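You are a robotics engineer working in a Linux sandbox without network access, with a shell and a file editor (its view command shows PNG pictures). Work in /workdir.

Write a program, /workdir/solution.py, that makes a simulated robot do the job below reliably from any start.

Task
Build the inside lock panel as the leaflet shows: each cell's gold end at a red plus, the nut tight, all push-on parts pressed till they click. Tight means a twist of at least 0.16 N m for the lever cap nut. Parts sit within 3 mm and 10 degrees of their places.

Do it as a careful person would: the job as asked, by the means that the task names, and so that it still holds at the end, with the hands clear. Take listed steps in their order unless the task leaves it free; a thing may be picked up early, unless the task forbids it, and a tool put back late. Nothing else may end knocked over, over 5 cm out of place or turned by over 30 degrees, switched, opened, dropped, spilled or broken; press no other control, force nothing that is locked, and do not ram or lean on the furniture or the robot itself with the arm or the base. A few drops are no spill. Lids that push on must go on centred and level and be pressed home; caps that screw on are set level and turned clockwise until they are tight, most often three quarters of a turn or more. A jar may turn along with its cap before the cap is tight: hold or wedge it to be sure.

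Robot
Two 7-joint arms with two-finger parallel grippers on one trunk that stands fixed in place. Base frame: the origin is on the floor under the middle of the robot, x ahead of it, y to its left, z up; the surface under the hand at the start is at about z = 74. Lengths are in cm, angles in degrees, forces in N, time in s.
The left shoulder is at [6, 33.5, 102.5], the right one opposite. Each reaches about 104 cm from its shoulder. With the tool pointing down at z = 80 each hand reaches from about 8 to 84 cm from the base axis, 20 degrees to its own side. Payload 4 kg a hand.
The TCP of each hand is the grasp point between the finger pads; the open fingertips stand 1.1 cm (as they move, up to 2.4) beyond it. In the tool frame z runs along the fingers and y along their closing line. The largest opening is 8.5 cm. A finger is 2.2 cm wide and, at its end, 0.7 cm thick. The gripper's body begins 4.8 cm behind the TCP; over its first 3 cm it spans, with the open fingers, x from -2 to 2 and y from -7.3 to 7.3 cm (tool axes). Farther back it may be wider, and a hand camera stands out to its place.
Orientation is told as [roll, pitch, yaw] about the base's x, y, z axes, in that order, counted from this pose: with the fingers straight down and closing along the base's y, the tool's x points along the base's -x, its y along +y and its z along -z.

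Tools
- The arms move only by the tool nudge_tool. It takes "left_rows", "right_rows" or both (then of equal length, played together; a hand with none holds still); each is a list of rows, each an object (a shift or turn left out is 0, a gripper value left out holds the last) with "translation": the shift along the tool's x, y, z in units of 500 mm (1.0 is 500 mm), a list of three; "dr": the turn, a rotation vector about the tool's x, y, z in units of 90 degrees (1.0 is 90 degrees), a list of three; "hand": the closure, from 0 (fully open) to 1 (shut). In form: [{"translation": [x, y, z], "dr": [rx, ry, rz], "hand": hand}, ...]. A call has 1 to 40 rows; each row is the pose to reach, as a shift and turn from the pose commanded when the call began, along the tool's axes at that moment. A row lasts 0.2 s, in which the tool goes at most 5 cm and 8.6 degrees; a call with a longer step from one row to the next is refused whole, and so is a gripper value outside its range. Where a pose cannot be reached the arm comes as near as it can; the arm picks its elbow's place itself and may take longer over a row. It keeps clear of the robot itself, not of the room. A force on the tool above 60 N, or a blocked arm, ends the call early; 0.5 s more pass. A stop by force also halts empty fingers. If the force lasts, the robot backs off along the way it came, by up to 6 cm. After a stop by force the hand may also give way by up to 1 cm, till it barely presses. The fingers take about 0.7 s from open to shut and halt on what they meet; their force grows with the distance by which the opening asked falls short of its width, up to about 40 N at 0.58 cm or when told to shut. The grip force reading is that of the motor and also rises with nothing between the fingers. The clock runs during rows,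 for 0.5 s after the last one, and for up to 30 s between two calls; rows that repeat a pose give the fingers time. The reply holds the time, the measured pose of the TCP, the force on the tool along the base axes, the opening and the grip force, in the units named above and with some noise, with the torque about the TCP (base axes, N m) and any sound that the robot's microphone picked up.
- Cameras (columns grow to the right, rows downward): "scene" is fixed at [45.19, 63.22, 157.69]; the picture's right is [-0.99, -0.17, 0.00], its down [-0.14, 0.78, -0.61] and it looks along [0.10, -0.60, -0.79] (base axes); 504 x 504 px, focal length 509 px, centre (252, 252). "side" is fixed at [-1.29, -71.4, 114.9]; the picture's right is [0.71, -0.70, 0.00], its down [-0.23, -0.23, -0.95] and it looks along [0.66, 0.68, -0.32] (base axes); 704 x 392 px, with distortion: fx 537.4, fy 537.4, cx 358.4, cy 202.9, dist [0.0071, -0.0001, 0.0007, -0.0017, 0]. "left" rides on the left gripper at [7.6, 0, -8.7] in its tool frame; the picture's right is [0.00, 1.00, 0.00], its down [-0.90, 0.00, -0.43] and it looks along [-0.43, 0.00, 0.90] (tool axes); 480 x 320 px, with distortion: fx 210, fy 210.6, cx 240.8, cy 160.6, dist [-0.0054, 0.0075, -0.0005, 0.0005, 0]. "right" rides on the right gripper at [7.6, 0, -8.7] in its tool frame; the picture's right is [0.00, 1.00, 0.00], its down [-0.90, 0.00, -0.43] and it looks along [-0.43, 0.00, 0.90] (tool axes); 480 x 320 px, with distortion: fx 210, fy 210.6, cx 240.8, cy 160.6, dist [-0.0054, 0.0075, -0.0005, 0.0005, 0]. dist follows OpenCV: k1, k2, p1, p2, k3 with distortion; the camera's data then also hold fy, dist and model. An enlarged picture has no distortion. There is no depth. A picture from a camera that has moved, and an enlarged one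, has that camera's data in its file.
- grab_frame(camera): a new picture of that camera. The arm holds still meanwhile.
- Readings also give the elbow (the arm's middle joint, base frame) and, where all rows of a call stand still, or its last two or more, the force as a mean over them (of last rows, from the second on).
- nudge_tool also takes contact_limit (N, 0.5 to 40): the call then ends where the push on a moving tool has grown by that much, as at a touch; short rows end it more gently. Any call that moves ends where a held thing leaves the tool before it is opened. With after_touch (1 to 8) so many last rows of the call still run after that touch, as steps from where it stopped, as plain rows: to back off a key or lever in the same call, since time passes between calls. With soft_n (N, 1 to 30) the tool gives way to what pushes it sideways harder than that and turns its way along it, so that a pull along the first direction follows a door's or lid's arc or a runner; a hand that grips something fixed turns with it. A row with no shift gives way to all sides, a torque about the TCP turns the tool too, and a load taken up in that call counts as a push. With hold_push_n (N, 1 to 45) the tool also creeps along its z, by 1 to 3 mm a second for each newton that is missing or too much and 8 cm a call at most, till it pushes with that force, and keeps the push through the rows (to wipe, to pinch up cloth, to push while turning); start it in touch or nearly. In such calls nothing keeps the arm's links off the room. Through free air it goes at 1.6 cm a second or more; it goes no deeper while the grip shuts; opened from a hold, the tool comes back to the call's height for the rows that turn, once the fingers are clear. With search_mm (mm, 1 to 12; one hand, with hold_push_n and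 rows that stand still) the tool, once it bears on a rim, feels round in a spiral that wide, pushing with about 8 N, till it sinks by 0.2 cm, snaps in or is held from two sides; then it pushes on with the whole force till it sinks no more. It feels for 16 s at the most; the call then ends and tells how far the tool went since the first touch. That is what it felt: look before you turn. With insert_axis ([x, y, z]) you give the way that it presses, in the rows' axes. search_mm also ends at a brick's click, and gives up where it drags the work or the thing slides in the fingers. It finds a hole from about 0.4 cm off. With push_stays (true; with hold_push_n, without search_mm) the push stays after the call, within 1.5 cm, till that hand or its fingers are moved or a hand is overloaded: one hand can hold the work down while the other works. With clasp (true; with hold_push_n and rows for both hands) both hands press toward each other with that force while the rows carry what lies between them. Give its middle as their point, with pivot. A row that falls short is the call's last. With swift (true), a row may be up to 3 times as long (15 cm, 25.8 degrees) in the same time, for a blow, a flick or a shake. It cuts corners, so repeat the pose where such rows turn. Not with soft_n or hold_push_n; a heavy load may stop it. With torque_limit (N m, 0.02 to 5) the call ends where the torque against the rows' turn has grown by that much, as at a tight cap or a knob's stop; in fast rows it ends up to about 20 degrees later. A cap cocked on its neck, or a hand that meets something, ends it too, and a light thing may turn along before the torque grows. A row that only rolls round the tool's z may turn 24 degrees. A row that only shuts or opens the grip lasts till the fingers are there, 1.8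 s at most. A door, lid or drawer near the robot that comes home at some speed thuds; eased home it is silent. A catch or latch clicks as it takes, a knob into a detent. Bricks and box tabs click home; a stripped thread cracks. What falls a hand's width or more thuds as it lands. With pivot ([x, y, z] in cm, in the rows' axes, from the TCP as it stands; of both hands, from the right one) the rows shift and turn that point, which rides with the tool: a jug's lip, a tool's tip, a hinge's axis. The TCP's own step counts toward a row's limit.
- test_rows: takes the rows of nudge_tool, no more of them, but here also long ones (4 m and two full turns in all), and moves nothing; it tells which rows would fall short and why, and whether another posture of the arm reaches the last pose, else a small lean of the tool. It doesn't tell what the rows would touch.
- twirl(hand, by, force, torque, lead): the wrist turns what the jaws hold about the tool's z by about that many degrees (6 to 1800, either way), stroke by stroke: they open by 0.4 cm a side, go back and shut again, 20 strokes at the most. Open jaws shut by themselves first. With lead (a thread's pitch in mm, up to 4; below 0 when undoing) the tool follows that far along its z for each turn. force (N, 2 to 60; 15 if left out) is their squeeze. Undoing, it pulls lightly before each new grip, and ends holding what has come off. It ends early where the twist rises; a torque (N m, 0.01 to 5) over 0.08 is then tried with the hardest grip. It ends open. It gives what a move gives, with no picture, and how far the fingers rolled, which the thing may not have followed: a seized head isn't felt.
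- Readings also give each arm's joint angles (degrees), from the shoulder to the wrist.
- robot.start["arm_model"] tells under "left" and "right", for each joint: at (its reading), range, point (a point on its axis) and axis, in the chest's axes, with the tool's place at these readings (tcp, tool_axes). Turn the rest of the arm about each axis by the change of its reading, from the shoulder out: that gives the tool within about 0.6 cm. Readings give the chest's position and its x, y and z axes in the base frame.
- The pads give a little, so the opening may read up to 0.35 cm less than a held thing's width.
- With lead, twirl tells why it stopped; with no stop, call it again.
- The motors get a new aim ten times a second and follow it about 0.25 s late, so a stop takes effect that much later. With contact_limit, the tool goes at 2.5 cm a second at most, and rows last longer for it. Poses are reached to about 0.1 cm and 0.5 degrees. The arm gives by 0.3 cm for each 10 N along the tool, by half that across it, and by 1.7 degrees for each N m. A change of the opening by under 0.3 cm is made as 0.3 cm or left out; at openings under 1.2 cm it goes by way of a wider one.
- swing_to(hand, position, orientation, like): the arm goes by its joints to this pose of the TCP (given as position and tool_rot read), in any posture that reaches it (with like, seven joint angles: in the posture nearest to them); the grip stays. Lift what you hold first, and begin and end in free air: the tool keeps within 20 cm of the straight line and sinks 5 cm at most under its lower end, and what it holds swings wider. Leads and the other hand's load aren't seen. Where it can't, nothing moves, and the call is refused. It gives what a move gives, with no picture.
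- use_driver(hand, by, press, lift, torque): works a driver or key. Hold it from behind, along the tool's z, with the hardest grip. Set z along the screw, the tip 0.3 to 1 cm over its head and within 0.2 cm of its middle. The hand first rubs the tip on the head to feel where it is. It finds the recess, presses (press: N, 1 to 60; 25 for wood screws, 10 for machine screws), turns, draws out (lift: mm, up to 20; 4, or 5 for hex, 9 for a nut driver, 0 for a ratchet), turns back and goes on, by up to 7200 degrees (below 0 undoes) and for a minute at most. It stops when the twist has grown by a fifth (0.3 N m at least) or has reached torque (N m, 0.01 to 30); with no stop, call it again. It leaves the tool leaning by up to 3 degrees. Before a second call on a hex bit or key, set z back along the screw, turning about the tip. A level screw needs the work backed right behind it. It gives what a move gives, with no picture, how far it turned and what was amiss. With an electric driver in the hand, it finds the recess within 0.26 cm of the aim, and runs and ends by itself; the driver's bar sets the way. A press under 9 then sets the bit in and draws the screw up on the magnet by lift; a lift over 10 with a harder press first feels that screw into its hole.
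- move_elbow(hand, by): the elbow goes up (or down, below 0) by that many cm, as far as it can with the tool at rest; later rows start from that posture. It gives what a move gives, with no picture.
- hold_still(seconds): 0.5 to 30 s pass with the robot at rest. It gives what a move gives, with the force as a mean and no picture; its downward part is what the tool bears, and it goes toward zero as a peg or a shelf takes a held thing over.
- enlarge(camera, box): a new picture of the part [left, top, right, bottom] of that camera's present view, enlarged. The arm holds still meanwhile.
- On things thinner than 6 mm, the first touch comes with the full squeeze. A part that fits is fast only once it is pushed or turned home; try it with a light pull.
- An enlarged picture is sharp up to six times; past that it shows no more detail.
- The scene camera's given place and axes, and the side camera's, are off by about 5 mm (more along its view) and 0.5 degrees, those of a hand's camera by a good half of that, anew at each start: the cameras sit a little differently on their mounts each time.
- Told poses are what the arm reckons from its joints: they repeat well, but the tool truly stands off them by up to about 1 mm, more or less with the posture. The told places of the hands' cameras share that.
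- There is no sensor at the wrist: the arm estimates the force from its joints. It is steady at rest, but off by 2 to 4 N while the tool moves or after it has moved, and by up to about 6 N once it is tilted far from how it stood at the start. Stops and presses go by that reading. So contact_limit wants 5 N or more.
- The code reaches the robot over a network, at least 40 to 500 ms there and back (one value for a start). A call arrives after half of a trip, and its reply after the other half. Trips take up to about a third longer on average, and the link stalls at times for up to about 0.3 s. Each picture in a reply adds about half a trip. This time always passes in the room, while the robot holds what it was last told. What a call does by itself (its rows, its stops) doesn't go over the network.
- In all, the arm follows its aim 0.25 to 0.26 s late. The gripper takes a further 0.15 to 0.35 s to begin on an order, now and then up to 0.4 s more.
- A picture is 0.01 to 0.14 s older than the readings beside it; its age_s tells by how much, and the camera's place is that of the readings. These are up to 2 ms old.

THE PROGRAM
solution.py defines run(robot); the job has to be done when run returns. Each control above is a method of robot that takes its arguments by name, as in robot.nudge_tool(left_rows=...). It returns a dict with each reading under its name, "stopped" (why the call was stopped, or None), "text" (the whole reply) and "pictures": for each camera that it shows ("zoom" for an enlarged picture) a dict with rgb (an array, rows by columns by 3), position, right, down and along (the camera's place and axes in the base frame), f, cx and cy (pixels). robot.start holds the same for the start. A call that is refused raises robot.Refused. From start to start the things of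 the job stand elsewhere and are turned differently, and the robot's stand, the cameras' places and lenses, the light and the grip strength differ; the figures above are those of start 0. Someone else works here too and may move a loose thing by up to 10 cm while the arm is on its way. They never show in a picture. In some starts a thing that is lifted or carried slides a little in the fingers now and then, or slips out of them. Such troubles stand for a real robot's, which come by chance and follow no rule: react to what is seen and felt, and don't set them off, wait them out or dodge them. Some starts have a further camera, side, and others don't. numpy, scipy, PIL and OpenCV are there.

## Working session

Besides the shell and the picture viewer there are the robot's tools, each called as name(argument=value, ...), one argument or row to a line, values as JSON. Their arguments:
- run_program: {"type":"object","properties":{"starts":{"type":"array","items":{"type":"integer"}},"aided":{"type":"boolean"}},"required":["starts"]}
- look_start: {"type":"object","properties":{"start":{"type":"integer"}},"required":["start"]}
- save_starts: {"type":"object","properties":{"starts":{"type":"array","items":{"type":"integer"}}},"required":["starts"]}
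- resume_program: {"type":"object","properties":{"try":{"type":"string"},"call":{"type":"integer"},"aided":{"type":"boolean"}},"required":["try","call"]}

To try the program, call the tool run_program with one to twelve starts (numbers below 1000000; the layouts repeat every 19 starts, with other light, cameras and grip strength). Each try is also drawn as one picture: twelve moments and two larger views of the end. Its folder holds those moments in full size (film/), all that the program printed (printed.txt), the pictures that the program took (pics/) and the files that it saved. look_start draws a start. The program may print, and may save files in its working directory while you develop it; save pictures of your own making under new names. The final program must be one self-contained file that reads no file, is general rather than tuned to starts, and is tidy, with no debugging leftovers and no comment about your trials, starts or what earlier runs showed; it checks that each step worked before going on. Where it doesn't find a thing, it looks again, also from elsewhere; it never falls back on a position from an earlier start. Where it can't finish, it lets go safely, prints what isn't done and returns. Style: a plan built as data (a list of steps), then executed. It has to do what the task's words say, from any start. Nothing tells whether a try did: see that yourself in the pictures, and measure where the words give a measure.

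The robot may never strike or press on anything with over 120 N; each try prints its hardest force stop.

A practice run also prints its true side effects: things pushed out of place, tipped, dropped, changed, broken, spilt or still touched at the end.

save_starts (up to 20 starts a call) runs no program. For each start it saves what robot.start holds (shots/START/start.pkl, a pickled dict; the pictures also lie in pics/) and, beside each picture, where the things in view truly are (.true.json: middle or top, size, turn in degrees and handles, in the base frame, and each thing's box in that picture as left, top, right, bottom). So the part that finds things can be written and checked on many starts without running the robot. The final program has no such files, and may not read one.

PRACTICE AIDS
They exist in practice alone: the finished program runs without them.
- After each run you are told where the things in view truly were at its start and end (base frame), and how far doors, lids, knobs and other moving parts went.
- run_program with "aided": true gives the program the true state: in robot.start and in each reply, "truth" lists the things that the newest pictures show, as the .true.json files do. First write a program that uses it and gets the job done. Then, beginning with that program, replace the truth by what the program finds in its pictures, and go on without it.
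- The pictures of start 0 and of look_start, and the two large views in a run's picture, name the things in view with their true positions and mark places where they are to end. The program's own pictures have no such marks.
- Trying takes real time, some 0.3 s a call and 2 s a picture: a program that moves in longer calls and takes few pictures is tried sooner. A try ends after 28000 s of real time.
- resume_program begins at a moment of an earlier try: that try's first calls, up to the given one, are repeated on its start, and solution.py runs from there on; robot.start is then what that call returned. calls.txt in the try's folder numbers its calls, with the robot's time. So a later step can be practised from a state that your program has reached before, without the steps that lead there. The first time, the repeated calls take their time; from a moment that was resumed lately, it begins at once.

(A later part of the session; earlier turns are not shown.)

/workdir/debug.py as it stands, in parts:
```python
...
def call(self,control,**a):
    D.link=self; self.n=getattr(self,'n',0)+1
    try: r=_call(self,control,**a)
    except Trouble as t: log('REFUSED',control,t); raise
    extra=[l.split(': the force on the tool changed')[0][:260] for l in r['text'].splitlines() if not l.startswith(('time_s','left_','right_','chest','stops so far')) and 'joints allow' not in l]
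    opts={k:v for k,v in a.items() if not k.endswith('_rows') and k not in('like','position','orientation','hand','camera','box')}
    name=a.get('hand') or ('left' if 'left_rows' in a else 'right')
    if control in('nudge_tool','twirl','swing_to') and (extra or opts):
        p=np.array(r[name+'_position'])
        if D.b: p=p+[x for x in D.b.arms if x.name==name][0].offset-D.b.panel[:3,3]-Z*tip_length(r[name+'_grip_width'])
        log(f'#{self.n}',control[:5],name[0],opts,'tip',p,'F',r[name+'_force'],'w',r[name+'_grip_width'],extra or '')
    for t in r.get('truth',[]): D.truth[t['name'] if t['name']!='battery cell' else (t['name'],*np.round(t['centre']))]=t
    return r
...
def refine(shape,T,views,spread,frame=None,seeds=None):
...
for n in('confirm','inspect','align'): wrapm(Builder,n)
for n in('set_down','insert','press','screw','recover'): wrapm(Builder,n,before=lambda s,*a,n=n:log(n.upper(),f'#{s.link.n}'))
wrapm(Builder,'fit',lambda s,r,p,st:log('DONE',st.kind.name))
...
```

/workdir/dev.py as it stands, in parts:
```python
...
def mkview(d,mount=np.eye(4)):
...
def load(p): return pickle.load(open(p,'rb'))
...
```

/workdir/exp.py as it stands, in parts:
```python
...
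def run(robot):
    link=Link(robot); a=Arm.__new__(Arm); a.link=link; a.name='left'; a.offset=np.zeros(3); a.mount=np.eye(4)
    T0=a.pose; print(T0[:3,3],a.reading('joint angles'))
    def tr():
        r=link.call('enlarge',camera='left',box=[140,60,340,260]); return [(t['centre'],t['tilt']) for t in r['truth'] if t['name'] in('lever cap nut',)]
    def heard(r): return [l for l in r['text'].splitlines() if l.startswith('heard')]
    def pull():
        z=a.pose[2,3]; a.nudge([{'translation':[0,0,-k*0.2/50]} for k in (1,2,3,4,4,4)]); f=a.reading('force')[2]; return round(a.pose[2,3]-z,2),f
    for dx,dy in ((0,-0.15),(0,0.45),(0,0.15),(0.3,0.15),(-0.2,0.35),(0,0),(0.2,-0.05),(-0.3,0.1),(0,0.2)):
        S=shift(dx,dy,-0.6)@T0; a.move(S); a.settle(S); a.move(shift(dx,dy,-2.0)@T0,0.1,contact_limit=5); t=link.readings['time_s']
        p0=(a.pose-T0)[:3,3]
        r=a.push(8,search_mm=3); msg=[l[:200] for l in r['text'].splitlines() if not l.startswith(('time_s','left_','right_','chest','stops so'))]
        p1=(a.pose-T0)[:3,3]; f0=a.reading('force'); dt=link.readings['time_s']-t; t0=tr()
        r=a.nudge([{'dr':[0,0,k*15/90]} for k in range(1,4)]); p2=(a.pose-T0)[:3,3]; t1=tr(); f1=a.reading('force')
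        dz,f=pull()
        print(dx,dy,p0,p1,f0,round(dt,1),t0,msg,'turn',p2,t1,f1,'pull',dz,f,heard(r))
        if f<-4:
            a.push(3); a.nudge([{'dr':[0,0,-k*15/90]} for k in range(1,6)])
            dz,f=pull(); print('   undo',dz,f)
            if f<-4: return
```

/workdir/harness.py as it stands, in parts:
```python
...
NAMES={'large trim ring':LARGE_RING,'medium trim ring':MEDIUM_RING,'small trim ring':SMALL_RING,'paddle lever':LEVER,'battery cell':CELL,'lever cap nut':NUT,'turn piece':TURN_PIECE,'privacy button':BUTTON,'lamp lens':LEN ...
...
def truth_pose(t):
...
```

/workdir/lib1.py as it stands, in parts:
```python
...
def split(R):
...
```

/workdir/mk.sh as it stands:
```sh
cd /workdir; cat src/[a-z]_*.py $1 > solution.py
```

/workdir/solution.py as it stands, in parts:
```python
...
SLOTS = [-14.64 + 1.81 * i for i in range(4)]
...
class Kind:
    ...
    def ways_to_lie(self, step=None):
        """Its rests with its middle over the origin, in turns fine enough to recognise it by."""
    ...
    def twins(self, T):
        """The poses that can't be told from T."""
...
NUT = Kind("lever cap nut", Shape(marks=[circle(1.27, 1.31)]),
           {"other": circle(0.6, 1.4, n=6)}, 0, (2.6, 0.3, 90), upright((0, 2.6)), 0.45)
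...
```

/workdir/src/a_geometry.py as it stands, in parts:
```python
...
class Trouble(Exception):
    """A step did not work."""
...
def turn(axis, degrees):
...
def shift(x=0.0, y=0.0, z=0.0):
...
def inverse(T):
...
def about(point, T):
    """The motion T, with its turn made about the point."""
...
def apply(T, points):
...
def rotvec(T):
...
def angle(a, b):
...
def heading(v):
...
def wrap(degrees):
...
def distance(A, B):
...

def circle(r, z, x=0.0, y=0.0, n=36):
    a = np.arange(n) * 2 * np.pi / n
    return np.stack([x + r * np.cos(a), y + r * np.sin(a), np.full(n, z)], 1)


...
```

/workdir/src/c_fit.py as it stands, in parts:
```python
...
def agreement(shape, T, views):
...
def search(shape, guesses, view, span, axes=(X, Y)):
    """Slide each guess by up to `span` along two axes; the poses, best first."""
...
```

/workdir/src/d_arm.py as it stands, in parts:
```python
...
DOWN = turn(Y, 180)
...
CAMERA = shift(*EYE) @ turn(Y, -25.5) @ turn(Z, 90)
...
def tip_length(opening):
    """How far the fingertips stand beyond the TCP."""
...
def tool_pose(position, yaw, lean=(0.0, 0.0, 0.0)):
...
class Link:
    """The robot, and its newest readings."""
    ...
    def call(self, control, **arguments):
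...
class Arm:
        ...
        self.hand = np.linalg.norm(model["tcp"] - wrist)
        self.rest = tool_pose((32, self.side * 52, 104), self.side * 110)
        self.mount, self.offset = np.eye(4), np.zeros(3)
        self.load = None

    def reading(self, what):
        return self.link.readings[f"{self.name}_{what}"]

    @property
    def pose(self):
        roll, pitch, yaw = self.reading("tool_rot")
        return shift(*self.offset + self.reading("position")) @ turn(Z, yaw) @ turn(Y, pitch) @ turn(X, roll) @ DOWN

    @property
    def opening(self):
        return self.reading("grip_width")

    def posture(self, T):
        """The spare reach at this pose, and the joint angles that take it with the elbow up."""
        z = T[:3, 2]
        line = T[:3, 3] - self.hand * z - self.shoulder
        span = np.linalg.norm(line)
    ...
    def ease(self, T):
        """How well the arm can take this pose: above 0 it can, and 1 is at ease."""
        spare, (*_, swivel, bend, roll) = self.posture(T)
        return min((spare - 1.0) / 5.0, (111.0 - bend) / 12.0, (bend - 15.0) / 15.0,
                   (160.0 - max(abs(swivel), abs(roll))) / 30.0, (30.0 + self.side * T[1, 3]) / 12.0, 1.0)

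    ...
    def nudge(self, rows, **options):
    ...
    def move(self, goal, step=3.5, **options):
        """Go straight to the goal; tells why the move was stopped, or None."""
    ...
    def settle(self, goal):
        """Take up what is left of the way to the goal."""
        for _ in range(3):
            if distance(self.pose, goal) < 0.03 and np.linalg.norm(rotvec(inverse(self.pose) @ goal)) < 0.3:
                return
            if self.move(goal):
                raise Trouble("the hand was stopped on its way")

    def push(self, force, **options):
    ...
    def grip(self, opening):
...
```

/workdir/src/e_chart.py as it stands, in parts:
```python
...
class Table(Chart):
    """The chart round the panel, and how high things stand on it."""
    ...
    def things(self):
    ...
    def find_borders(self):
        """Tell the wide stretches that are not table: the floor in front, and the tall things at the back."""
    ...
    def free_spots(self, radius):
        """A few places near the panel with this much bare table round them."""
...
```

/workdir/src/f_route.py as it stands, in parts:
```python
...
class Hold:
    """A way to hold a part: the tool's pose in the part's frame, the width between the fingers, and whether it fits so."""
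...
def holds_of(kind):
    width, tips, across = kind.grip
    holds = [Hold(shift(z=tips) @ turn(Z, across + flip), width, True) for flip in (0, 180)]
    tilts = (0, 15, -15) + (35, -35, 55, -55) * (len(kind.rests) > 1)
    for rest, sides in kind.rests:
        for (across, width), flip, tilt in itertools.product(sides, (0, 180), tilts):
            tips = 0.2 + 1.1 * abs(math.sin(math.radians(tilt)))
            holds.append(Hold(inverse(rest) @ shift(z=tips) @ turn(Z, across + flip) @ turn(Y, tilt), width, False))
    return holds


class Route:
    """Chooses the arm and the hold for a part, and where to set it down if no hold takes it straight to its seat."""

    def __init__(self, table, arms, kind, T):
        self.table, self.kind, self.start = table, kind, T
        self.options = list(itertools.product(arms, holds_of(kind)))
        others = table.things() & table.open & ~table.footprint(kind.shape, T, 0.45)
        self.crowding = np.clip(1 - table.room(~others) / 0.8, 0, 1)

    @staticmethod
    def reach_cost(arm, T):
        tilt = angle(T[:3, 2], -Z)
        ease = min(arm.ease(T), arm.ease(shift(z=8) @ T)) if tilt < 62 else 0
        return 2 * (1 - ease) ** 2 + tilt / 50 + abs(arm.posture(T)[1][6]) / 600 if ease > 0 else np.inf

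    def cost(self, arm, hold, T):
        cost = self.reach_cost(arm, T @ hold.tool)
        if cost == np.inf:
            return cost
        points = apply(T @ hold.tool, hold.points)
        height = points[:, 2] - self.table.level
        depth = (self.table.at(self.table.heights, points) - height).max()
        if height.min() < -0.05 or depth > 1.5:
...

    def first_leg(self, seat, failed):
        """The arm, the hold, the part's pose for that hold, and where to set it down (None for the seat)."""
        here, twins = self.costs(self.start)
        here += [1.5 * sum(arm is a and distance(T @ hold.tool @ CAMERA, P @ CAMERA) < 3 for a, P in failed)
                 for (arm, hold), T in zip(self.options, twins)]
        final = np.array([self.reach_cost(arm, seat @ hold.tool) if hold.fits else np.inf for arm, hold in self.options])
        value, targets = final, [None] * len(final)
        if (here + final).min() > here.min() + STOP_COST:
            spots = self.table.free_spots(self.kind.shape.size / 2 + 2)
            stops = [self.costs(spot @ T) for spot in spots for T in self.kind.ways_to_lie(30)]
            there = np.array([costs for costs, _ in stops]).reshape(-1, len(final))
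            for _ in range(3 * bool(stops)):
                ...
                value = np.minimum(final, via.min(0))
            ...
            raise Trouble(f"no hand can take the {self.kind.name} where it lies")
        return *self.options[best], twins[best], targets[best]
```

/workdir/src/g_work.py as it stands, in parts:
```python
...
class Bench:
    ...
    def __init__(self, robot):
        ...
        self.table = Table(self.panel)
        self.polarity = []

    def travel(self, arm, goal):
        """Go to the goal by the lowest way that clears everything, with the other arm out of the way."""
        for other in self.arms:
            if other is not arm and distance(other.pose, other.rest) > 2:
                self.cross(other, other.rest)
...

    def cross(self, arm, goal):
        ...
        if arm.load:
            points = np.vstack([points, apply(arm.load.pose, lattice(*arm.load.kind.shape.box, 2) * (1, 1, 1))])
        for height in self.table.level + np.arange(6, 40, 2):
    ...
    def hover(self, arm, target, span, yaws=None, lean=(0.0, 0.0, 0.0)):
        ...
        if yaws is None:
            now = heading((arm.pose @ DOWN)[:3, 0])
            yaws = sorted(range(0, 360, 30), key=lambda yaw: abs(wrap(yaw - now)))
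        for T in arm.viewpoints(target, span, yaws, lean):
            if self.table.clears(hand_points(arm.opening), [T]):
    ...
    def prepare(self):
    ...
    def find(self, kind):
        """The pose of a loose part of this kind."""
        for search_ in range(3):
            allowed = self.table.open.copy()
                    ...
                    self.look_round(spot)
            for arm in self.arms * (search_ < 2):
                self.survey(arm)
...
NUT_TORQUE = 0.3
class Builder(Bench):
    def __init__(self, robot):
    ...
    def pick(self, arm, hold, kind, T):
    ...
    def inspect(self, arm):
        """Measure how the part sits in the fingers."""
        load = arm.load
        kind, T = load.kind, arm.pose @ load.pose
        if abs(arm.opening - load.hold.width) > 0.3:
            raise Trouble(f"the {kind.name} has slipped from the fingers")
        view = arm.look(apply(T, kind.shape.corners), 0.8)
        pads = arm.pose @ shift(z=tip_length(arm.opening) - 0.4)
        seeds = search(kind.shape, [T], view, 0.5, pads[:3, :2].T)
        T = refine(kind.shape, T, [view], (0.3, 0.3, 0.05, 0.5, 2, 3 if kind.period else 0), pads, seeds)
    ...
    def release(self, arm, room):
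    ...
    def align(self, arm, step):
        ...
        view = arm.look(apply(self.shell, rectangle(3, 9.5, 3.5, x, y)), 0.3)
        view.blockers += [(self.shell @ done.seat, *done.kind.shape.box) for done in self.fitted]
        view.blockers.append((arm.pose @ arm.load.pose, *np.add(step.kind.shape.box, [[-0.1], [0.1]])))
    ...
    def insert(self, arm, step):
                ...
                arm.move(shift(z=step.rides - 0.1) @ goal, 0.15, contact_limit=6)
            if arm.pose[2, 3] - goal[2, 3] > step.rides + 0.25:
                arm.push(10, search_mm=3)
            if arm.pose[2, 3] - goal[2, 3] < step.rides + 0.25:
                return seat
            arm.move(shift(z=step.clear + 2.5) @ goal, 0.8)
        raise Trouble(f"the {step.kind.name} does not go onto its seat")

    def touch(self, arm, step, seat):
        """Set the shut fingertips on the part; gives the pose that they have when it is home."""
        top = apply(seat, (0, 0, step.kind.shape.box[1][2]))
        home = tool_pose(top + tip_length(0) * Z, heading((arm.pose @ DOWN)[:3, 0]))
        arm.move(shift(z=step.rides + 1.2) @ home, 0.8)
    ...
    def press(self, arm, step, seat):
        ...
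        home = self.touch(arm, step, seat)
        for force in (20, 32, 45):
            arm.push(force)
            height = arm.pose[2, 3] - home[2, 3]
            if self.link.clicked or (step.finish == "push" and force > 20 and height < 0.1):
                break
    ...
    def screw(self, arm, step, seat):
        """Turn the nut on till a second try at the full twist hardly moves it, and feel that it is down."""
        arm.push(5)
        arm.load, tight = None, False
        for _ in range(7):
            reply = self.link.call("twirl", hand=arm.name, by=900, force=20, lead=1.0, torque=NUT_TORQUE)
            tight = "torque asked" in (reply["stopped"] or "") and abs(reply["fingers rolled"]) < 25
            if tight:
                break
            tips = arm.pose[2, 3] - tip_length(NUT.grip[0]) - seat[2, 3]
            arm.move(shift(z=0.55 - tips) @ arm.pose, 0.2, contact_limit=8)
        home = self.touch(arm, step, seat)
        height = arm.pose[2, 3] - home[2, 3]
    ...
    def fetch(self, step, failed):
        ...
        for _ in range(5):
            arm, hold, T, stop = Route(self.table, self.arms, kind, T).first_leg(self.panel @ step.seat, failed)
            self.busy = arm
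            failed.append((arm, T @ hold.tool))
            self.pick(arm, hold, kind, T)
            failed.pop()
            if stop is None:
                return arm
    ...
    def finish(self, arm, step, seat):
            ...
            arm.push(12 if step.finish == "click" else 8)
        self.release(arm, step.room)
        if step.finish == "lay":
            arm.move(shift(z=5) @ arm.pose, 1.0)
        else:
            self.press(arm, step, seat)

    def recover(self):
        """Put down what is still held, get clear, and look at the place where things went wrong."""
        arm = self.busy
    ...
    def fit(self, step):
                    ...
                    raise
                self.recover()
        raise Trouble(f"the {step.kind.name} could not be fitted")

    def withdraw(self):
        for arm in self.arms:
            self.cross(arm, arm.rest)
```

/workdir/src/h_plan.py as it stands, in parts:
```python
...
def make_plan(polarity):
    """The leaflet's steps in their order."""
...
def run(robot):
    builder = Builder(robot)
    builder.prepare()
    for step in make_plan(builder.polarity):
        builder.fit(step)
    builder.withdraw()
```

```bash
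cd /workdir && python - <<'E'
s=open('exp.py').read()
i=s.index("    for dx,dy in")
s=s[:i]+'''    def tr():
        r=link.call('enlarge',camera='left',box=[100,0,380,260]); return [(t['name'][:6],t['centre'],t['tilt']) for t in r['truth'] if t['name'] in('lever cap nut','inside panel shell','paddle lever','large trim ring')]
    S=shift(0,0.15,-0.6)@T0; a.move(S); a.settle(S); print(a.reading('force')); a.move(shift(0,0.15,-2.0)@T0,0.1,contact_limit=5); a.push(5)
    a.move(a.pose@turn(Z,45)); print((a.pose-T0)[:3,3],a.reading('force'),tr())
    for k in range(8):
        a.nudge([{'translation':[0,0,-0.15/50]}]*3); print((a.pose-T0)[:3,3],a.reading('force'),tr())
'''
open('exp.py','w').write(s)
E
cat src/a_geometry.py src/b_parts.py src/c_fit.py src/d_arm.py exp.py > solution.py; ./py vw.py 019_start3:354,358 1.0
```

```text
(no output)
```

resume_program(
  try="019_start7",
  call=717,
  aided=true,
)

```text
start 7: the program ran to its end; ended at 1335 s after 24 calls; force stops 0; side effects: lever nut is still touched; aa cell does not stay where it was left; picture: runs/024_start7/film.png
truly, at the start (base frame, cm): large trim ring middle [38.8, 43.7, 74.4], turned -112.0 degrees; medium trim ring middle [50.9, 31.3, 74.4], turned 170.0 degrees; small trim ring middle [69.2, 17.9, 74.4], turned -61.0 degrees; paddle lever middle [57.2, 43.6, 75.2], turned 118.0 degrees; battery cell middle [39.2, -14.4, 74.7], turned -129.0 degrees; battery cell middle [36.5, -30.5, 75.0], turned 109.0 degrees; battery cell middle [34.6, -39.8, 74.7], turned -152.0 degrees; battery cell middle [42.8, -43.3, 75.1], turned 166.0 degrees; lever cap nut middle [56.2, 24.2, 74.7], turned -16.0 degrees; turn piece middle [66.6, 34.7, 75.0], turned -81.0 degrees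; privacy button middle [38.3, 4.9, 74.8], turned -134.0 degrees; lamp lens middle [43.7, 3.4, 74.6], turned 170.0 degrees; radio module middle [69.6, -4.6, 74.5], turned 175.0 degrees; cell bay cover middle [66.7, -27.3, 74.6], turned -147.0 degrees; inside panel shell middle [54.0, 0.0, 78.1], turned -90.0 degrees; cell rest middle [42.5, -32.8, 74.5], turned -89.0 degrees
truly, at the end (base frame, cm): large trim ring middle [54.0, 1.4, 78.5], turned 149.0 degrees; medium trim ring middle [53.9, 6.9, 78.6], turned 91.0 degrees; small trim ring middle [53.9, 11.7, 78.8], turned -101.0 degrees; paddle lever middle [49.7, 1.2, 80.1], turned -90.0 degrees; lever cap nut middle [54.0, 1.2, 82.6], turned -92.0 degrees; turn piece middle [54.0, 6.9, 80.1], turned -90.0 degrees; privacy button middle [54.0, 11.7, 80.0], turned -93.0 degrees; lamp lens middle [53.9, 15.2, 79.1], turned 110.0 degrees; cell bay cover middle [54.1, -9.5, 78.2], turned -90.0 degrees; inside panel shell middle [54.0, 0.1, 78.7], turned -90.0 degrees; panel leaflet middle [87.1, 1.7, 87.3], turned -90.0 degrees; cell rest middle [42.5, -32.8, 74.5], turned -89.0 degrees
[53.83  0.97 85.23] [32.9, 46.0, -1.4, 73.6, 1.1, 60.4, 55.8]
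[-2.4, -1.9, 0.0]
[-0.04  0.1  -1.29] [-4.3, 0.3, 5.7] [('large ', [53.9, 1.2, 77.9], 0), ('paddle', [49.6, 1.1, 79.4], 2), ('lever ', [53.9, 1.1, 82.0], 0), ('inside', [53.9, -0.1, 78.1], 0)]
[-0.04  0.1  -1.29] [-3.8, -0.3, 2.3] [('large ', [54.0, 1.2, 77.9], 0), ('paddle', [49.6, 1.1, 79.4], 2), ('lever ', [53.9, 1.1, 82.0], 0), ('inside', [53.9, -0.1, 78.1], 0)]
[-0.03  0.1  -1.29] [-3.7, -1.0, 0.6] [('large ', [54.0, 1.2, 77.9], 0), ('paddle', [49.6, 1.1, 79.4], 2), ('lever ', [54.0, 1.1, 82.0], 0), ('inside', [54.0, -0.1, 78.1], 0)]
[ 0.02  0.13 -1.27] [-1.8, -2.0, -4.4] [('large ', [54.0, 1.2, 77.9], 0), ('paddle', [49.7, 1.1, 79.4], 2), ('lever ', [54.0, 1.2, 82.0], 0), ('inside', [54.0, 0.0, 78.1], 0)]
[ 0.03  0.16 -1.23] [-1.4, -0.6, -6.8] [('large ', [54.0, 1.2, 78.0], 0), ('paddle', [49.7, 1.1, 79.5], 2), ('lever ', [54.0, 1.2, 82.1], 0), ('inside', [54.0, 0.0, 78.2], 0)]
[ 0.05  0.13 -1.05] [-1.1, -0.5, -7.7] [('large ', [54.0, 1.3, 78.1], 1), ('paddle', [49.7, 1.2, 79.7], 2), ('lever ', [54.1, 1.2, 82.2], 1), ('inside', [54.0, 0.0, 78.3], 1)]
[ 0.06  0.15 -0.9 ] [-1.2, -0.9, -8.1] [('large ', [54.0, 1.3, 78.3], 1), ('paddle', [49.7, 1.2, 79.8], 2), ('lever ', [54.0, 1.2, 82.4], 1), ('inside', [54.0, 0.1, 78.4], 1)]
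[ 0.04  0.17 -0.8 ] [-1.5, -1.2, -8.1] [('large ', [54.0, 1.3, 78.4], 1), ('paddle', [49.7, 1.2, 79.9], 2), ('lever ', [54.0, 1.2, 82.5], 1), ('inside', [54.0, 0.1, 78.6], 1)]
[ 0.06  0.18 -0.65] [-2.1, -0.9, -8.0] [('large ', [54.0, 1.4, 78.5], 1), ('paddle', [49.7, 1.2, 80.1], 2), ('lever ', [54.0, 1.2, 82.6], 1), ('inside', [54.0, 0.1, 78.7], 1)]
```

View /workdir/view/m.png

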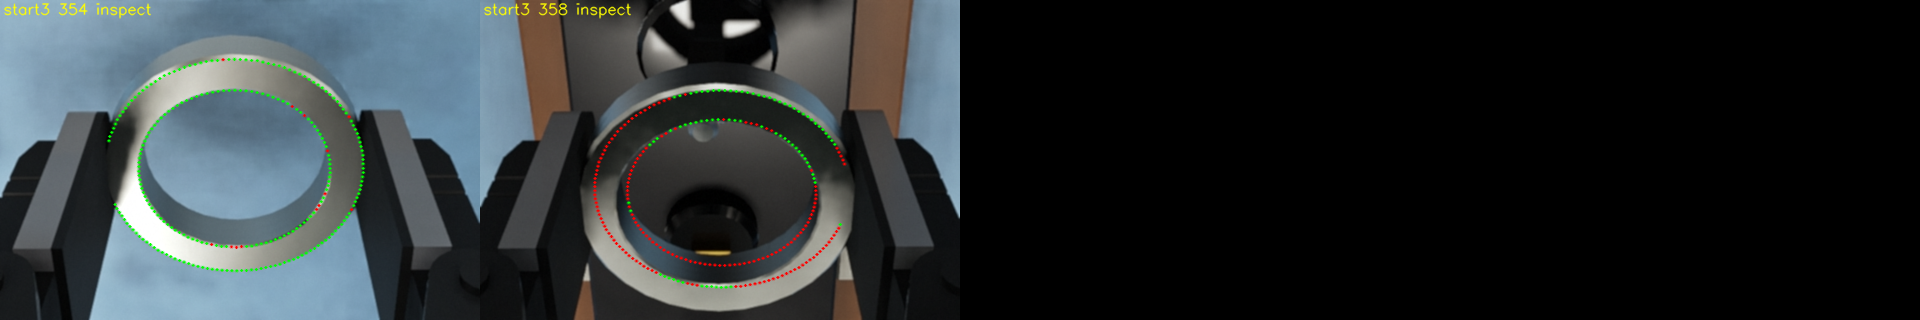

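```bash
cd /workdir && cat > ins0.py <<'E'
exec(open('dev.py').read())
np.set_printoptions(precision=2,suppress=True,linewidth=200)
K={k.name:k for k in list(globals().values()) if isinstance(k,Kind)}
def v6(T): return np.r_[T[:3,3],rotvec(T)]
from collections import defaultdict
res=defaultdict(list)
for run in sorted(glob.glob('runs/01[89]_*')):
    d=load(run+'/data.pkl'); prev=None
    for v in d['views']:
        if v['tag']=='confirm': prev=None
        if v['tag']!='inspect' or 'P' not in v: continue
        k=K[v['kind']]; w=mkview(v,v['mount']); pads=v['tool']@shift(z=tip_length(v['opening'])-.4)
        sp=(.3,.3,.3,.5,4,3 if k.period else 0)
        if prev is None:
            F=refine(k.shape,v['P'],[w],sp,pads); prev=inverse(pads)@F; first=v6(inverse(pads)@F@inverse(v['P'])@pads); continue
        T=pads@prev; mid=apply(T,k.shape.middle)
        guesses=[about(mid,turn(pads[:3,1],a))@shift(*dz*pads[:3,2])@T for dz in(0,-.3,.3) for a in (0,)]
        seeds=search(k.shape,guesses,w,0.9,pads[:3,:2].T)
        F=refine(k.shape,T,[w],sp,pads,seeds[:1]); dv=v6(inverse(pads)@F@inverse(T)@pads)
        res[k.name].append((dv,agreement(k.shape,F,[w]),run[5:],v['n'],first)); prev=inverse(pads)@F
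for k,r in res.items():
    A=np.array([x[0] for x in r]); print(k,len(r),'mad',np.median(np.abs(A),0),'first',np.median([x[4] for x in r],0),np.std([x[4] for x in r],0)[2].round(2))
    for dv,ag,run,n,_ in r:
        if np.abs(dv[:3]).max()>0.1 or abs(dv[4])>1.5: print('     ',run,n,dv,round(ag,2))
E
./py ins0.py
```

```text
radio module 29 mad [0.05 0.05 0.06 0.05 0.37 0.1 ] first [-0.01  0.    0.03 -0.   -0.12 -0.  ] 0.06
      018_start0 79 [ 0.02  0.13  0.   -0.04 -0.19 -0.03] 0.86
      018_start0 99 [ 0.04 -0.17 -0.1  -0.   -0.17 -0.1 ] 0.9
      018_start0 121 [ 0.07 -0.02 -0.07 -0.11 -1.61 -0.21] 0.96
      018_start1 100 [ 0.05 -0.01 -0.03 -0.04 -2.5   0.9 ] 0.86
      018_start2 119 [-0.01  0.11 -0.05  0.01 -2.12 -0.72] 0.89
      018_start4 96 [ 0.26 -0.11  0.21  0.04  3.25  0.1 ] 0.89
      018_start4 117 [-0.14 -0.02  0.04  0.05 -0.06  0.  ] 0.8
      018_start4 139 [ 0.12  0.03 -0.07 -0.26 -1.68 -0.59] 0.87
      019_start10 120 [-0.01 -0.16 -0.1   0.06  0.35 -0.11] 0.81
      019_start10 142 [ 0.09 -0.1  -0.09  0.06 -1.69  1.07] 0.88
      019_start11 99 [-0.13  0.01  0.08 -0.53  0.95 -0.42] 0.79
      019_start3 102 [ 0.03 -0.11 -0.02 -0.18 -0.37 -0.04] 0.82
      019_start3 124 [ 0.18 -0.01 -0.14  0.02 -3.85 -0.16] 0.85
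      019_start5 105 [-0.05 -0.09  0.06  0.1   3.2  -0.01] 0.78
      019_start5 127 [-0.03 -0.16 -0.08  0.11 -0.2   0.03] 0.83
      019_start6 79 [-0.05  0.11  0.03 -0.05  0.01  0.06] 0.85
      019_start6 101 [ 0.08  0.04  0.01  0.01 -1.85 -0.06] 0.93
      019_start8 108 [ 0.19  0.17 -0.06  0.07 -1.37 -0.44] 0.89
cell 57 mad [0.07 0.05 0.06 0.   0.63 0.11] first [ 0.02 -0.   -0.03  0.    0.26  0.  ] 0.03
      018_start0 169 [-0.01 -0.06  0.04 -0.1   2.02 -0.06] 1.0
      018_start0 244 [ 0.09  0.01 -0.21 -0.    2.77  0.29] 0.93
      018_start0 279 [-0.07 -0.14 -0.06  0.01 -0.05  0.35] 0.85
      018_start1 135 [-0.18 -0.   -0.03 -0.    0.63  0.15] 0.69
      018_start1 170 [ 0.1   0.19 -0.09 -0.01  0.81 -0.04] 0.74
      018_start1 205 [ 0.12  0.06 -0.13 -0.    0.72 -0.09] 0.8
      018_start1 239 [-0.16 -0.13  0.08 -0.    0.92  0.28] 0.65
      018_start1 260 [-0.05  0.04 -0.11 -0.01  1.57  0.13] 0.8
      018_start2 189 [ 0.    0.17 -0.06 -0.01  0.56 -0.11] 0.75
      018_start2 225 [ 0.19  0.03 -0.04 -0.01  0.62  0.14] 0.74
      018_start2 297 [ 0.2   0.07 -0.06 -0.01  0.83  0.09] 0.78
      018_start4 232 [-0.01  0.   -0.12 -0.    1.52  0.13] 0.76
      018_start4 265 [-0.01  0.2  -0.09 -0.    1.08 -0.14] 0.74
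      018_start4 299 [ 0.04 -0.   -0.16  0.   -0.67 -0.07] 0.74
      019_start10 213 [ 0.17  0.07 -0.05 -0.01  0.03 -0.34] 0.95
      019_start10 270 [-0.1   0.02 -0.01 -0.1   0.32 -0.17] 0.99
      019_start10 322 [ 0.06  0.11 -0.08 -0.01  0.17 -0.03] 0.95
      019_start10 341 [-0.03 -0.06 -0.13 -0.   -1.25  0.36] 0.78
      019_start11 156 [-0.18  0.04 -0.02  0.   -0.15  0.03] 0.9
      019_start11 228 [ 0.09 -0.02 -0.18 -0.    1.96  0.31] 0.84
      019_start11 262 [-0.07 -0.11 -0.05  0.    0.48  0.29] 0.75
      019_start3 161 [-0.03  0.14 -0.01 -0.08  0.01 -0.  ] 0.83
      019_start3 288 [ 0.16  0.03 -0.09 -0.    0.93  0.14] 0.94
      019_start5 183 [ 0.06 -0.12 -0.07  0.   -0.71  0.33] 0.79
      019_start5 221 [-0.02  0.02 -0.11 -0.01  0.86  0.09] 0.76
      019_start5 331 [-0.11 -0.1  -0.18 -0.    1.3   0.29] 0.78
      019_start6 136 [ 0.19  0.02  0.   -0.1  -0.11 -0.18] 0.96
      019_start6 192 [ 0.    0.15 -0.12 -0.    1.16 -0.05] 0.86
      019_start6 225 [ 0.15  0.06  0.03  0.   -0.3   0.05] 0.83
      019_start6 261 [ 0.09  0.19 -0.05  0.    0.25 -0.14] 0.79
      019_start7 174 [-0.28  0.01  0.26  0.03 -0.75 -0.03] 0.64
      019_start7 230 [ 0.06  0.09 -0.18 -0.    1.11  0.05] 0.76
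      019_start7 288 [ 0.04  0.03 -0.1  -0.    0.89  0.09] 0.95
      019_start7 324 [-0.08 -0.04 -0.1  -0.    1.22  0.03] 0.96
      019_start8 143 [ 0.1   0.19 -0.24  0.01  2.33 -0.33] 0.73
      019_start8 178 [ 0.13  0.04 -0.21 -0.01  2.07  0.16] 0.78
      019_start8 214 [ 0.21  0.07 -0.21 -0.01  2.68  0.11] 0.77
      019_start8 249 [ 0.14  0.14 -0.1  -0.01  0.93 -0.19] 0.8
cell bay cover 12 mad [0.09 0.08 0.05 0.07 0.08 0.07] first [ 0.   -0.   -0.   -0.04  0.02 -0.  ] 0.0
      018_start0 379 [ 0.03 -0.24 -0.04  0.07  0.27  0.11] 0.94
      018_start4 334 [ 0.14  0.1   0.04  0.04 -0.01 -0.08] 0.94
      019_start10 374 [ 0.18 -0.15 -0.23  0.09  0.03 -0.01] 0.77
      019_start11 299 [ 0.03 -0.06  0.53  0.17 -0.37 -0.12] 0.98
      019_start5 367 [ 0.26 -0.04 -0.35  0.08  1.2   0.52] 0.63
      019_start7 360 [ 0.28 -0.08 -0.1   0.13 -0.81  0.12] 0.7
      019_start8 283 [-0.21  0.04  0.09  0.04  0.76  0.04] 0.82
large trim ring 12 mad [0.1  0.07 0.04 0.08 0.33 0.  ] first [-0.01  0.    0.02 -0.01 -0.21  0.  ] 0.01
      018_start1 348 [-0.11  0.04 -0.07 -0.02  0.29 -0.  ] 0.88
      018_start4 369 [ 0.17  0.   -0.03  0.06  0.32  0.  ] 0.88
      019_start3 358 [-0.37  0.17 -0.51 -0.15 -3.28  0.  ] 0.58
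      019_start5 404 [ 0.12 -0.12 -0.04  0.22  0.39  0.  ] 0.89
      019_start6 333 [-0.12  0.07 -0.02  0.07  0.35  0.  ] 0.92
      019_start7 397 [-0.04 -0.14 -0.   -0.    0.42  0.  ] 0.85
      019_start8 319 [-0.14  0.11 -0.01  0.15  0.03 -0.  ] 0.92
medium trim ring 11 mad [0.07 0.09 0.04 0.06 0.17 0.  ] first [-0.01 -0.    0.01 -0.04 -0.1  -0.  ] 0.03
      018_start1 377 [-0.18  0.05 -0.05  0.18  0.07  0.  ] 0.93
      018_start2 396 [-0.12  0.09 -0.    0.29 -0.32 -0.  ] 0.92
      019_start3 415 [-0.04  0.12  0.04 -0.01 -0.02  0.  ] 0.9
      019_start6 362 [-0.15  0.15  0.03  0.06 -0.14  0.  ] 0.9
      019_start8 348 [-0.11  0.09 -0.01  0.16 -0.17 -0.  ] 0.89
small trim ring 12 mad [0.02 0.05 0.04 0.1  0.17 0.  ] first [-0.03  0.    0.04  0.   -0.27 -0.  ] 0.03
      019_start10 470 [ 0.02 -0.11 -0.04  0.1   0.15 -0.  ] 0.98
      019_start11 414 [-0.13 -0.02 -0.01  0.1   0.88 -0.  ] 0.94
      019_start3 444 [-0.03  0.11 -0.04 -0.1   0.11  0.  ] 0.96
      019_start7 499 [ 0.01 -0.06 -0.12  0.41  0.57 -0.  ] 0.94
lamp lens 14 mad [0.06 0.06 0.05 0.12 0.07 0.  ] first [-0.08 -0.    0.1  -0.01 -0.02 -0.  ] 0.02
      018_start2 453 [-0.1  -0.05 -0.09 -0.22 -0.06  0.  ] 0.93
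      018_start4 459 [ 0.03  0.12 -0.05 -0.11 -0.19  0.  ] 0.8
      019_start10 500 [ 0.13  0.   -0.1   0.16 -0.14  0.  ] 0.93
      019_start11 445 [-0.11 -0.01  0.01  0.17 -0.04 -0.  ] 0.93
      019_start3 473 [-0.    0.1  -0.06  0.12  0.09 -0.  ] 0.95
      019_start5 508 [ 0.04 -0.11 -0.06 -0.02  0.41  0.  ] 0.8
      019_start6 428 [-0.05  0.12 -0.04 -0.04  0.    0.  ] 0.95
      019_start8 408 [-0.13  0.02  0.1   0.23 -0.49 -0.  ] 0.77
privacy button 12 mad [0.07 0.05 0.07 0.1  0.41 0.  ] first [-0.01  0.    0.01  0.02  0.21 -0.  ] 0.03
      018_start0 583 [-0.03 -0.13 -0.11 -0.04  0.44 -0.  ] 0.83
      019_start5 543 [ 0.23 -0.02 -0.11 -0.09  1.86 -0.  ] 0.71
      019_start6 466 [-0.11  0.09  0.03 -0.07 -1.31  0.  ] 0.78
      019_start7 607 [ 0.15 -0.07 -0.06 -0.11  0.61 -0.  ] 0.74
turn piece 12 mad [0.03 0.04 0.03 0.16 0.13 0.21] first [-0.03 -0.    0.06  0.    0.23 -0.04] 0.03
      018_start1 507 [ 0.08  0.03  0.31  0.24  0.16 -0.39] 0.91
      018_start2 548 [ 0.18 -0.03  0.2   0.16  0.01 -0.25] 0.85
      018_start4 536 [-0.03  0.08  0.1  -0.06  1.22  0.17] 0.92
      019_start10 596 [ 0.03  0.11 -0.03 -0.18  0.29  0.8 ] 0.88
paddle lever 10 mad [0.12 0.07 0.05 0.01 0.56 0.12] first [-0.    0.    0.   -0.02 -0.13  0.  ] 0.08
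      018_start0 655 [ 0.12  0.08  0.01 -0.01 -0.54 -0.13] 0.76
      018_start1 543 [-0.13  0.19 -0.05 -0.   -0.28 -0.07] 0.86
      018_start2 583 [ 0.13  0.04  0.   -0.01  0.47  0.1 ] 0.89
      018_start4 595 [-0.02  0.13 -0.05 -0.04  2.76  0.01] 0.88
      019_start10 633 [ 0.19 -0.03 -0.11  0.05 -2.15  0.34] 0.8
      019_start11 549 [ 0.1  -0.19  0.03  0.01  0.62  0.7 ] 0.81
      019_start3 579 [-0.13 -0.06 -0.09 -0.04 -0.58 -0.2 ] 0.82
      019_start7 684 [-0.13 -0.07 -0.06  0.01 -0.13 -0.07] 0.86
      019_start8 570 [-0.12  0.07 -0.05  0.01 -0.37  0.08] 0.85
lever cap nut 12 mad [0.21 0.05 0.22 0.11 1.26 0.  ] first [-0.07  0.    0.08 -0.04 -0.77  0.  ] 0.06
      018_start0 684 [-0.21 -0.06  0.03  0.11  0.22  0.  ] 0.91
      018_start1 570 [-0.21 -0.02  0.13  0.    2.36  0.  ] 0.81
      018_start1 590 [-0.21  0.07  0.26  0.12 -1.33  0.  ] 0.88
      018_start2 632 [-0.29 -0.02  0.27 -0.21 -0.7  -0.  ] 0.96
      018_start4 639 [-0.2  -0.09  0.34 -0.1  -3.45  0.  ] 0.83
      019_start10 664 [-0.17 -0.02  0.33 -0.08 -0.55 -0.  ] 0.86
      019_start11 578 [-0.3  -0.07  0.01  0.14 -0.34 -0.  ] 0.9
      019_start3 607 [-0.17  0.08  0.05 -0.09 -2.01  0.  ] 0.84
      019_start5 647 [-0.31 -0.08  0.33 -0.14 -2.27  0.  ] 0.91
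      019_start7 712 [-0.26  0.04  0.25  0.11 -1.73  0.  ] 0.9
      019_start8 596 [-0.31  0.03  0.19  0.15 -1.18  0.  ] 0.92
```

```bash
cd /workdir && python - <<'E'
def sub(f,a,b):
    s=open(f).read(); assert s.count(a)==1,(f,a,s.count(a)); open(f,'w').write(s.replace(a,b))
D,F,G,H='src/d_arm.py','src/f_route.py','src/g_work.py','src/h_plan.py'
sub(D,'''        return min((spare - 1.0) / 5.0, (111.0 - bend) / 12.0, (bend - 15.0) / 15.0,
''','''        off_trunk = apply(T, -self.hand * Z)[0] - 20.0
        return min((spare - 1.0) / 5.0, off_trunk / 6.0, (111.0 - bend) / 12.0, (bend - 15.0) / 15.0,
''')
sub(F,'''    tilts = (0, 15, -15) + (35, -35, 55, -55) * (len(kind.rests) > 1)
    for rest, sides in kind.rests:
        for (across, width), flip, tilt in itertools.product(sides, (0, 180), tilts):
            tips = 0.2 + 1.1 * abs(math.sin(math.radians(tilt)))
            holds.append(Hold(inverse(rest) @ shift(z=tips) @ turn(Z, across + flip) @ turn(Y, tilt), width, False))
    return holds
''','''    # Tilted fingers reach farther, and can stand a part up. They take a low part by their lower corner.
    tilts, corner = ((0, 15, 35, 55), 0.0) if len(kind.rests) > 1 else ((0, 15, 25, 35), 0.7)
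    for rest, sides in kind.rests:
        for (across, width), flip, tilt in itertools.product(sides, (0, 180), np.union1d(tilts, np.negative(tilts))):
            tips = shift(z=0.2 + (1.1 - corner) * abs(math.sin(math.radians(tilt))))
            tool = tips @ turn(Z, across + flip) @ turn(Y, tilt) @ shift(x=-corner * np.sign(tilt))
            holds.append(Hold(inverse(rest) @ tool, width, False))
    return holds
''')
sub(F,'''    def __init__(self, table, arms, kind, T):
        self.table, self.kind, self.start = table, kind, T
''','''    def __init__(self, table, arms, kind, T, failed):
        self.table, self.kind, self.start, self.failed = table, kind, T, failed
''')
sub(F,'''    @staticmethod
    def reach_cost(arm, T):
        tilt = angle(T[:3, 2], -Z)
        ease = min(arm.ease(T), arm.ease(shift(z=8) @ T)) if tilt < 62 else 0
        return 2 * (1 - ease) ** 2 + tilt / 50 + abs(arm.posture(T)[1][6]) / 600 if ease > 0 else np.inf
''','''    def reach_cost(self, arm, T):
        tilt = angle(T[:3, 2], -Z)
        ease = min(arm.ease(T), arm.ease(shift(z=8) @ T)) if tilt < 62 else 0
        if ease <= 0:
            return np.inf
        tries = sum(a is arm and distance(T, P) < 12 and turn_between(T, P) < 20 for a, P in self.failed)
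        return 2 * (1 - ease) ** 2 + tilt / 50 + abs(arm.posture(T)[1][6]) / 600 + 1.5 * tries
''')
sub(F,'''    def first_leg(self, seat, failed):
''','''    def first_leg(self, seat):
''')
sub(F,'''        here += [1.5 * sum(arm is a and distance(T @ hold.tool @ CAMERA, P @ CAMERA) < 3 for a, P in failed)
                 for (arm, hold), T in zip(self.options, twins)]
''','')
sub(F,'''        return *self.options[best], twins[best], targets[best]
''','''        return *self.options[best], twins[best], targets[best]

    def way_down(self, arm, hold):
        """The best pose in which to leave the held part on the table."""
        poses = [spot @ T for spot in self.table.free_spots(self.kind.shape.size / 2 + 3) for T in self.kind.ways_to_lie(30)]
        costs = [self.cost(arm, hold, T) for T in poses]
        if min(costs, default=np.inf) == np.inf:
            raise Trouble(f"there is no room to put the {self.kind.name} down")
        return poses[int(np.argmin(costs))]
''')
sub('src/a_geometry.py','''def circle(''','''def turn_between(A, B):
    return float(np.linalg.norm(rotvec(inverse(A) @ B)))


def circle(''')
sub(D,"np.linalg.norm(rotvec(inverse(self.pose) @ goal)) < 0.3","turn_between(self.pose, goal) < 0.3")
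sub(D,'''    @property
    def opening(self):''','''    @property
    def yaw(self):
        return heading((self.pose @ DOWN)[:3, 0])

    @property
    def opening(self):''')
sub(G,'''        self.polarity = []

''','''        self.polarity, self.aim = [], None

''')
sub(G,'''        for other in self.arms:
            if other is not arm''','''        self.aim = arm, goal
        for other in self.arms:
            if other is not arm''')
sub(G," * (1, 1, 1))])",")])")
sub(G,'''            now = heading((arm.pose @ DOWN)[:3, 0])
            yaws = sorted(range(0, 360, 30), key=lambda yaw: abs(wrap(yaw - now)))
''','''            yaws = sorted(range(0, 360, 30), key=lambda yaw: abs(wrap(yaw - arm.yaw)))
''')
sub(G,"heading((arm.pose @ DOWN)[:3, 0]))","arm.yaw)")
sub(G,"for search_ in range(3):","for surveys_left in (2, 1, 0):")
sub(G,"self.arms * (search_ < 2)","self.arms if surveys_left else ()")
sub(G,"*done.kind.shape.box) for done in self.fitted]","*np.subtract(done.kind.shape.box, 0.05 * Z)) for done in self.fitted]")
sub(G,'''            if arm.pose[2, 3] - goal[2, 3] > step.rides + 0.25:
                arm.push(10, search_mm=3)
            if arm.pose[2, 3] - goal[2, 3] < step.rides + 0.25:
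                return seat
''','''            if arm.pose[2, 3] - goal[2, 3] > step.rides + 0.25 or (step.finish == "screw" and attempt):
                arm.push(10, search_mm=3)
            on = arm.pose[2, 3] - goal[2, 3] < step.rides + 0.25 or self.link.clicked
            if on and (step.finish != "screw" or self.start_thread(arm)):
                return seat
''')
sub(G,'''    def touch(self, arm, step, seat):''','''    def start_thread(self, arm):
        """Give the nut a first turn; tells whether it then holds against a light pull, and undoes the turn if not."""
        def spin(degrees):
            arm.move(about((arm.pose @ arm.load.pose)[:3, 3], turn(Z, degrees)) @ arm.pose)

        arm.push(5)
        spin(-50)
        for _ in range(6):
            arm.move(shift(z=0.13) @ arm.pose)
            if arm.reading("force")[2] < -4.5:
                arm.push(3)
                return True
        arm.push(3)
        spin(70)
        return False

    def touch(self, arm, step, seat):''')
sub(G,'''        for force in (20, 32, 45):
            arm.push(force)
''','''        for force in (20, 32, 45):
            arm.move(shift(z=-0.35) @ home, 0.1, contact_limit=20)
            arm.push(force)
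''')
sub(G,'''        arm.push(5)
        arm.load, tight = None, False
        for _ in range(7):
            reply = self.link.call("twirl", hand=arm.name, by=900, force=20, lead=1.0, torque=NUT_TORQUE)
            tight = "torque asked" in (reply["stopped"] or "") and abs(reply["fingers rolled"]) < 25
            if tight:
                break
            tips = arm.pose[2, 3] - tip_length(NUT.grip[0]) - seat[2, 3]
            arm.move(shift(z=0.55 - tips) @ arm.pose, 0.2, contact_limit=8)
''','''        self.release(arm, step.room)
        for _ in range(7):
            arm.move(tool_pose(apply(seat, (0, 0, 0.55 + tip_length(NUT.grip[0]))), arm.yaw), 0.2, contact_limit=8)
            reply = self.link.call("twirl", hand=arm.name, by=900, force=20, lead=1.0, torque=NUT_TORQUE)
            tight = "torque asked" in (reply["stopped"] or "") and abs(reply["fingers rolled"]) < 25
            if tight or arm.opening < NUT.grip[0] - 0.5:
                break
''')
sub(G,'''            arm, hold, T, stop = Route(self.table, self.arms, kind, T).first_leg(self.panel @ step.seat, failed)
            self.busy = arm
            failed.append((arm, T @ hold.tool))
            self.pick(arm, hold, kind, T)
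            failed.pop()
''','''            arm, hold, T, stop = Route(self.table, self.arms, kind, T, failed).first_leg(self.panel @ step.seat)
            self.busy = arm
            self.pick(arm, hold, kind, T)
''')
sub(G,'''    def recover(self):''','''    def recover(self, failed):''')
sub(G,'''            load = arm.load
            rests = [spot @ T for spot in self.table.free_spots(load.kind.shape.size / 2 + 3)
                     for T in load.kind.ways_to_lie(30)]
            goal = min((T @ load.hold.tool for T in rests), key=lambda T: Route.reach_cost(arm, T))
            self.travel(arm, shift(z=4) @ goal)
            arm.move(goal, 0.2, contact_limit=6)
''','''            kind, hold = arm.load.kind, arm.load.hold
            goal = Route(self.table, [arm], kind, arm.pose @ arm.load.pose, failed).way_down(arm, hold) @ hold.tool
            self.travel(arm, shift(z=4) @ goal)
            arm.move(shift(z=-0.1) @ goal, 0.2, contact_limit=6)
''')
sub(G,'''                self.recover()
''','''                failed.append(self.aim)
                self.recover(failed)
''')
sub(H,'''    builder.prepare()
    for step in make_plan(builder.polarity):
        builder.fit(step)
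    builder.withdraw()
''','''    try:
        builder.prepare()
        for step in make_plan(builder.polarity):
            builder.fit(step)
    except Trouble as trouble:
        left = make_plan(builder.polarity or [1] * len(SLOTS))[len(builder.fitted):]
        print(f"Stopped, as {trouble}. Not fitted: {', '.join(step.kind.name for step in left)}.")
    builder.withdraw()
''')
sub(G,'''    def withdraw(self):
        for arm in self.arms:
            self.cross(arm, arm.rest)
''','''    def withdraw(self):
        """Put down whatever is still held, and take both hands away."""
        for arm in sorted(self.arms, key=lambda arm: arm is not self.busy):
            try:
                if arm.load:
                    self.recover([self.aim])
                self.cross(arm, arm.rest)
            except Trouble as trouble:
                print(f"The {arm.name} hand stays where it is, as {trouble}.")
''')
sub('debug.py',"for n in('set_down','insert','press','screw','recover')","for n in('set_down','insert','press','screw','recover','start_thread')")
sub('debug.py',"(extra or opts):","(extra or opts or D.tag=='start_thread'):")
E
sh mk.sh debug.py; python -c "import ast;ast.parse(open('solution.py').read())"; cat > rt0.py <<'E'
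# offline route test: true start poses (and random shifts) on the charts of earlier runs
exec(open('dev.py').read()); exec(open('harness.py').read().split('class H')[0])
import json
class R: start=load('shots/0/start.pkl')
link=Link(R); arms=[Arm(link,'right'),Arm(link,'left')]
rng=np.random.default_rng(int(sys.argv[1])); plan={s.kind:s for s in make_plan([1,-1,1,-1])}
for run in sys.argv[2:]:
    d=load(f'runs/{run}/data.pkl'); s=int(run.split('start')[1])%19
    tab=Table(d['panel']); tab.colour=d['chart'].astype(np.float32)/120; tab.find_borders(); T={}
    for f in glob.glob(f'shots/{s}/pics/*.true.json')+glob.glob(f'shots/{s}/*.true.json'):
        j=json.load(open(f)); j=j if isinstance(j,list) else j.get('things',j)
        for t in j:
            if t['name'] in NAMES: T[t['name']]=t
    out=[]
    for t in T.values():
        k=NAMES[t['name']]; P=truth_pose(t)
        if int(sys.argv[1]):
            room=tab.room(tab.open&~tab.things())
            for _ in range(50):
                a=rng.uniform(0,360); Q=shift(*turn(Z,a)[:3,0]*10)@about(P[:3,3],turn(Z,rng.uniform(-180,180)))@P
                if tab.at(room,apply(Q,k.shape.corners)).min()>0.5: P=Q; break
        t0=time.process_time(); r=Route(tab,arms,k,P,[])
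        try: a,h,Q,stop=r.first_leg(d['panel']@plan[k].seat); c=r.cost(a,h,Q); out.append(f"{k.name[:6]} {round(angle((Q@h.tool)[:3,2],-Z))}{'*'*(stop is not None)} {c:.1f}"+(f" {P[:2,3].round()}" if c>2 else ''))
        except Trouble as e: out.append(f"FAIL {k.name} {P[:2,3].round()} rel {(P-d['panel'])[:2,3].round()}")
    print(run,' | '.join(out))
E
./py rt0.py 0 019_start6 019_start9 018_start1; ./py rt0.py 1 019_start6 019_start9 018_start1 019_start8 018_start0
```

```text
019_start6 large  0 0.0 | medium 0 0.0 | small  0 0.0 | paddle 0 0.4 | cell 0 0.2 | lever  0 0.0 | turn p 25* 0.6 | privac 0 0.1 | lamp l 0 1.7 | radio  55* 2.0 [ 51. -18.] | cell b 0 0.5
019_start9 large  0 0.0 | medium 25* 0.5 | small  0 0.0 | paddle 0 0.2 | cell 25* 0.7 | lever  0 0.4 | turn p 0 3.4 [32. -7.] | privac 0 0.0 | lamp l 0 0.1 | radio  35* 1.0 | cell b 0 0.1
018_start1 large  0 0.0 | medium 0 0.0 | small  0 0.5 | paddle 0 0.0 | cell 0 0.1 | lever  15* 0.8 | turn p 0 0.0 | privac 0 0.0 | lamp l 0 0.0 | radio  35* 0.8 | cell b 0 0.1
019_start6 large  0 0.0 | medium 0 0.0 | small  0 0.0 | paddle 0 0.8 | cell 0 0.2 | lever  0 0.3 | turn p 15* 2.3 [78. 17.] | privac 0 0.4 | lamp l 0 0.1 | radio  0* 0.1 | cell b 0 0.1
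019_start9 large  0 0.0 | medium 0 1.8 | small  0 0.1 | paddle 25* 1.7 | cell 15* 0.3 | lever  0 0.4 | turn p 0 0.1 | privac 0 0.0 | lamp l 0 0.8 | radio  15* 3.4 [34. -3.] | cell b 0 0.2
018_start1 large  0 0.1 | medium 0 0.0 | small  0 0.0 | paddle 0 0.2 | cell 0 0.7 | lever  0 0.2 | turn p 0 0.3 | privac 0 0.0 | lamp l 0 1.5 | radio  35* 0.9 | cell b 0 5.5 [ 70. -18.]
019_start8 large  0 0.0 | medium 0 0.5 | small  0 0.0 | paddle 0 0.1 | cell 0 0.2 | lever  0 0.0 | turn p 0 0.1 | privac 0 0.0 | lamp l 0 0.2 | radio  35* 0.7 | cell b 0 0.0
018_start0 large  0 0.0 | medium 0 0.1 | small  25* 1.5 | paddle 0 0.1 | cell 35* 1.3 | lever  0 0.0 | turn p 0 0.0 | privac 0 0.0 | lamp l 0 0.6 | radio  55* 1.3 | cell b 0 0.1
```

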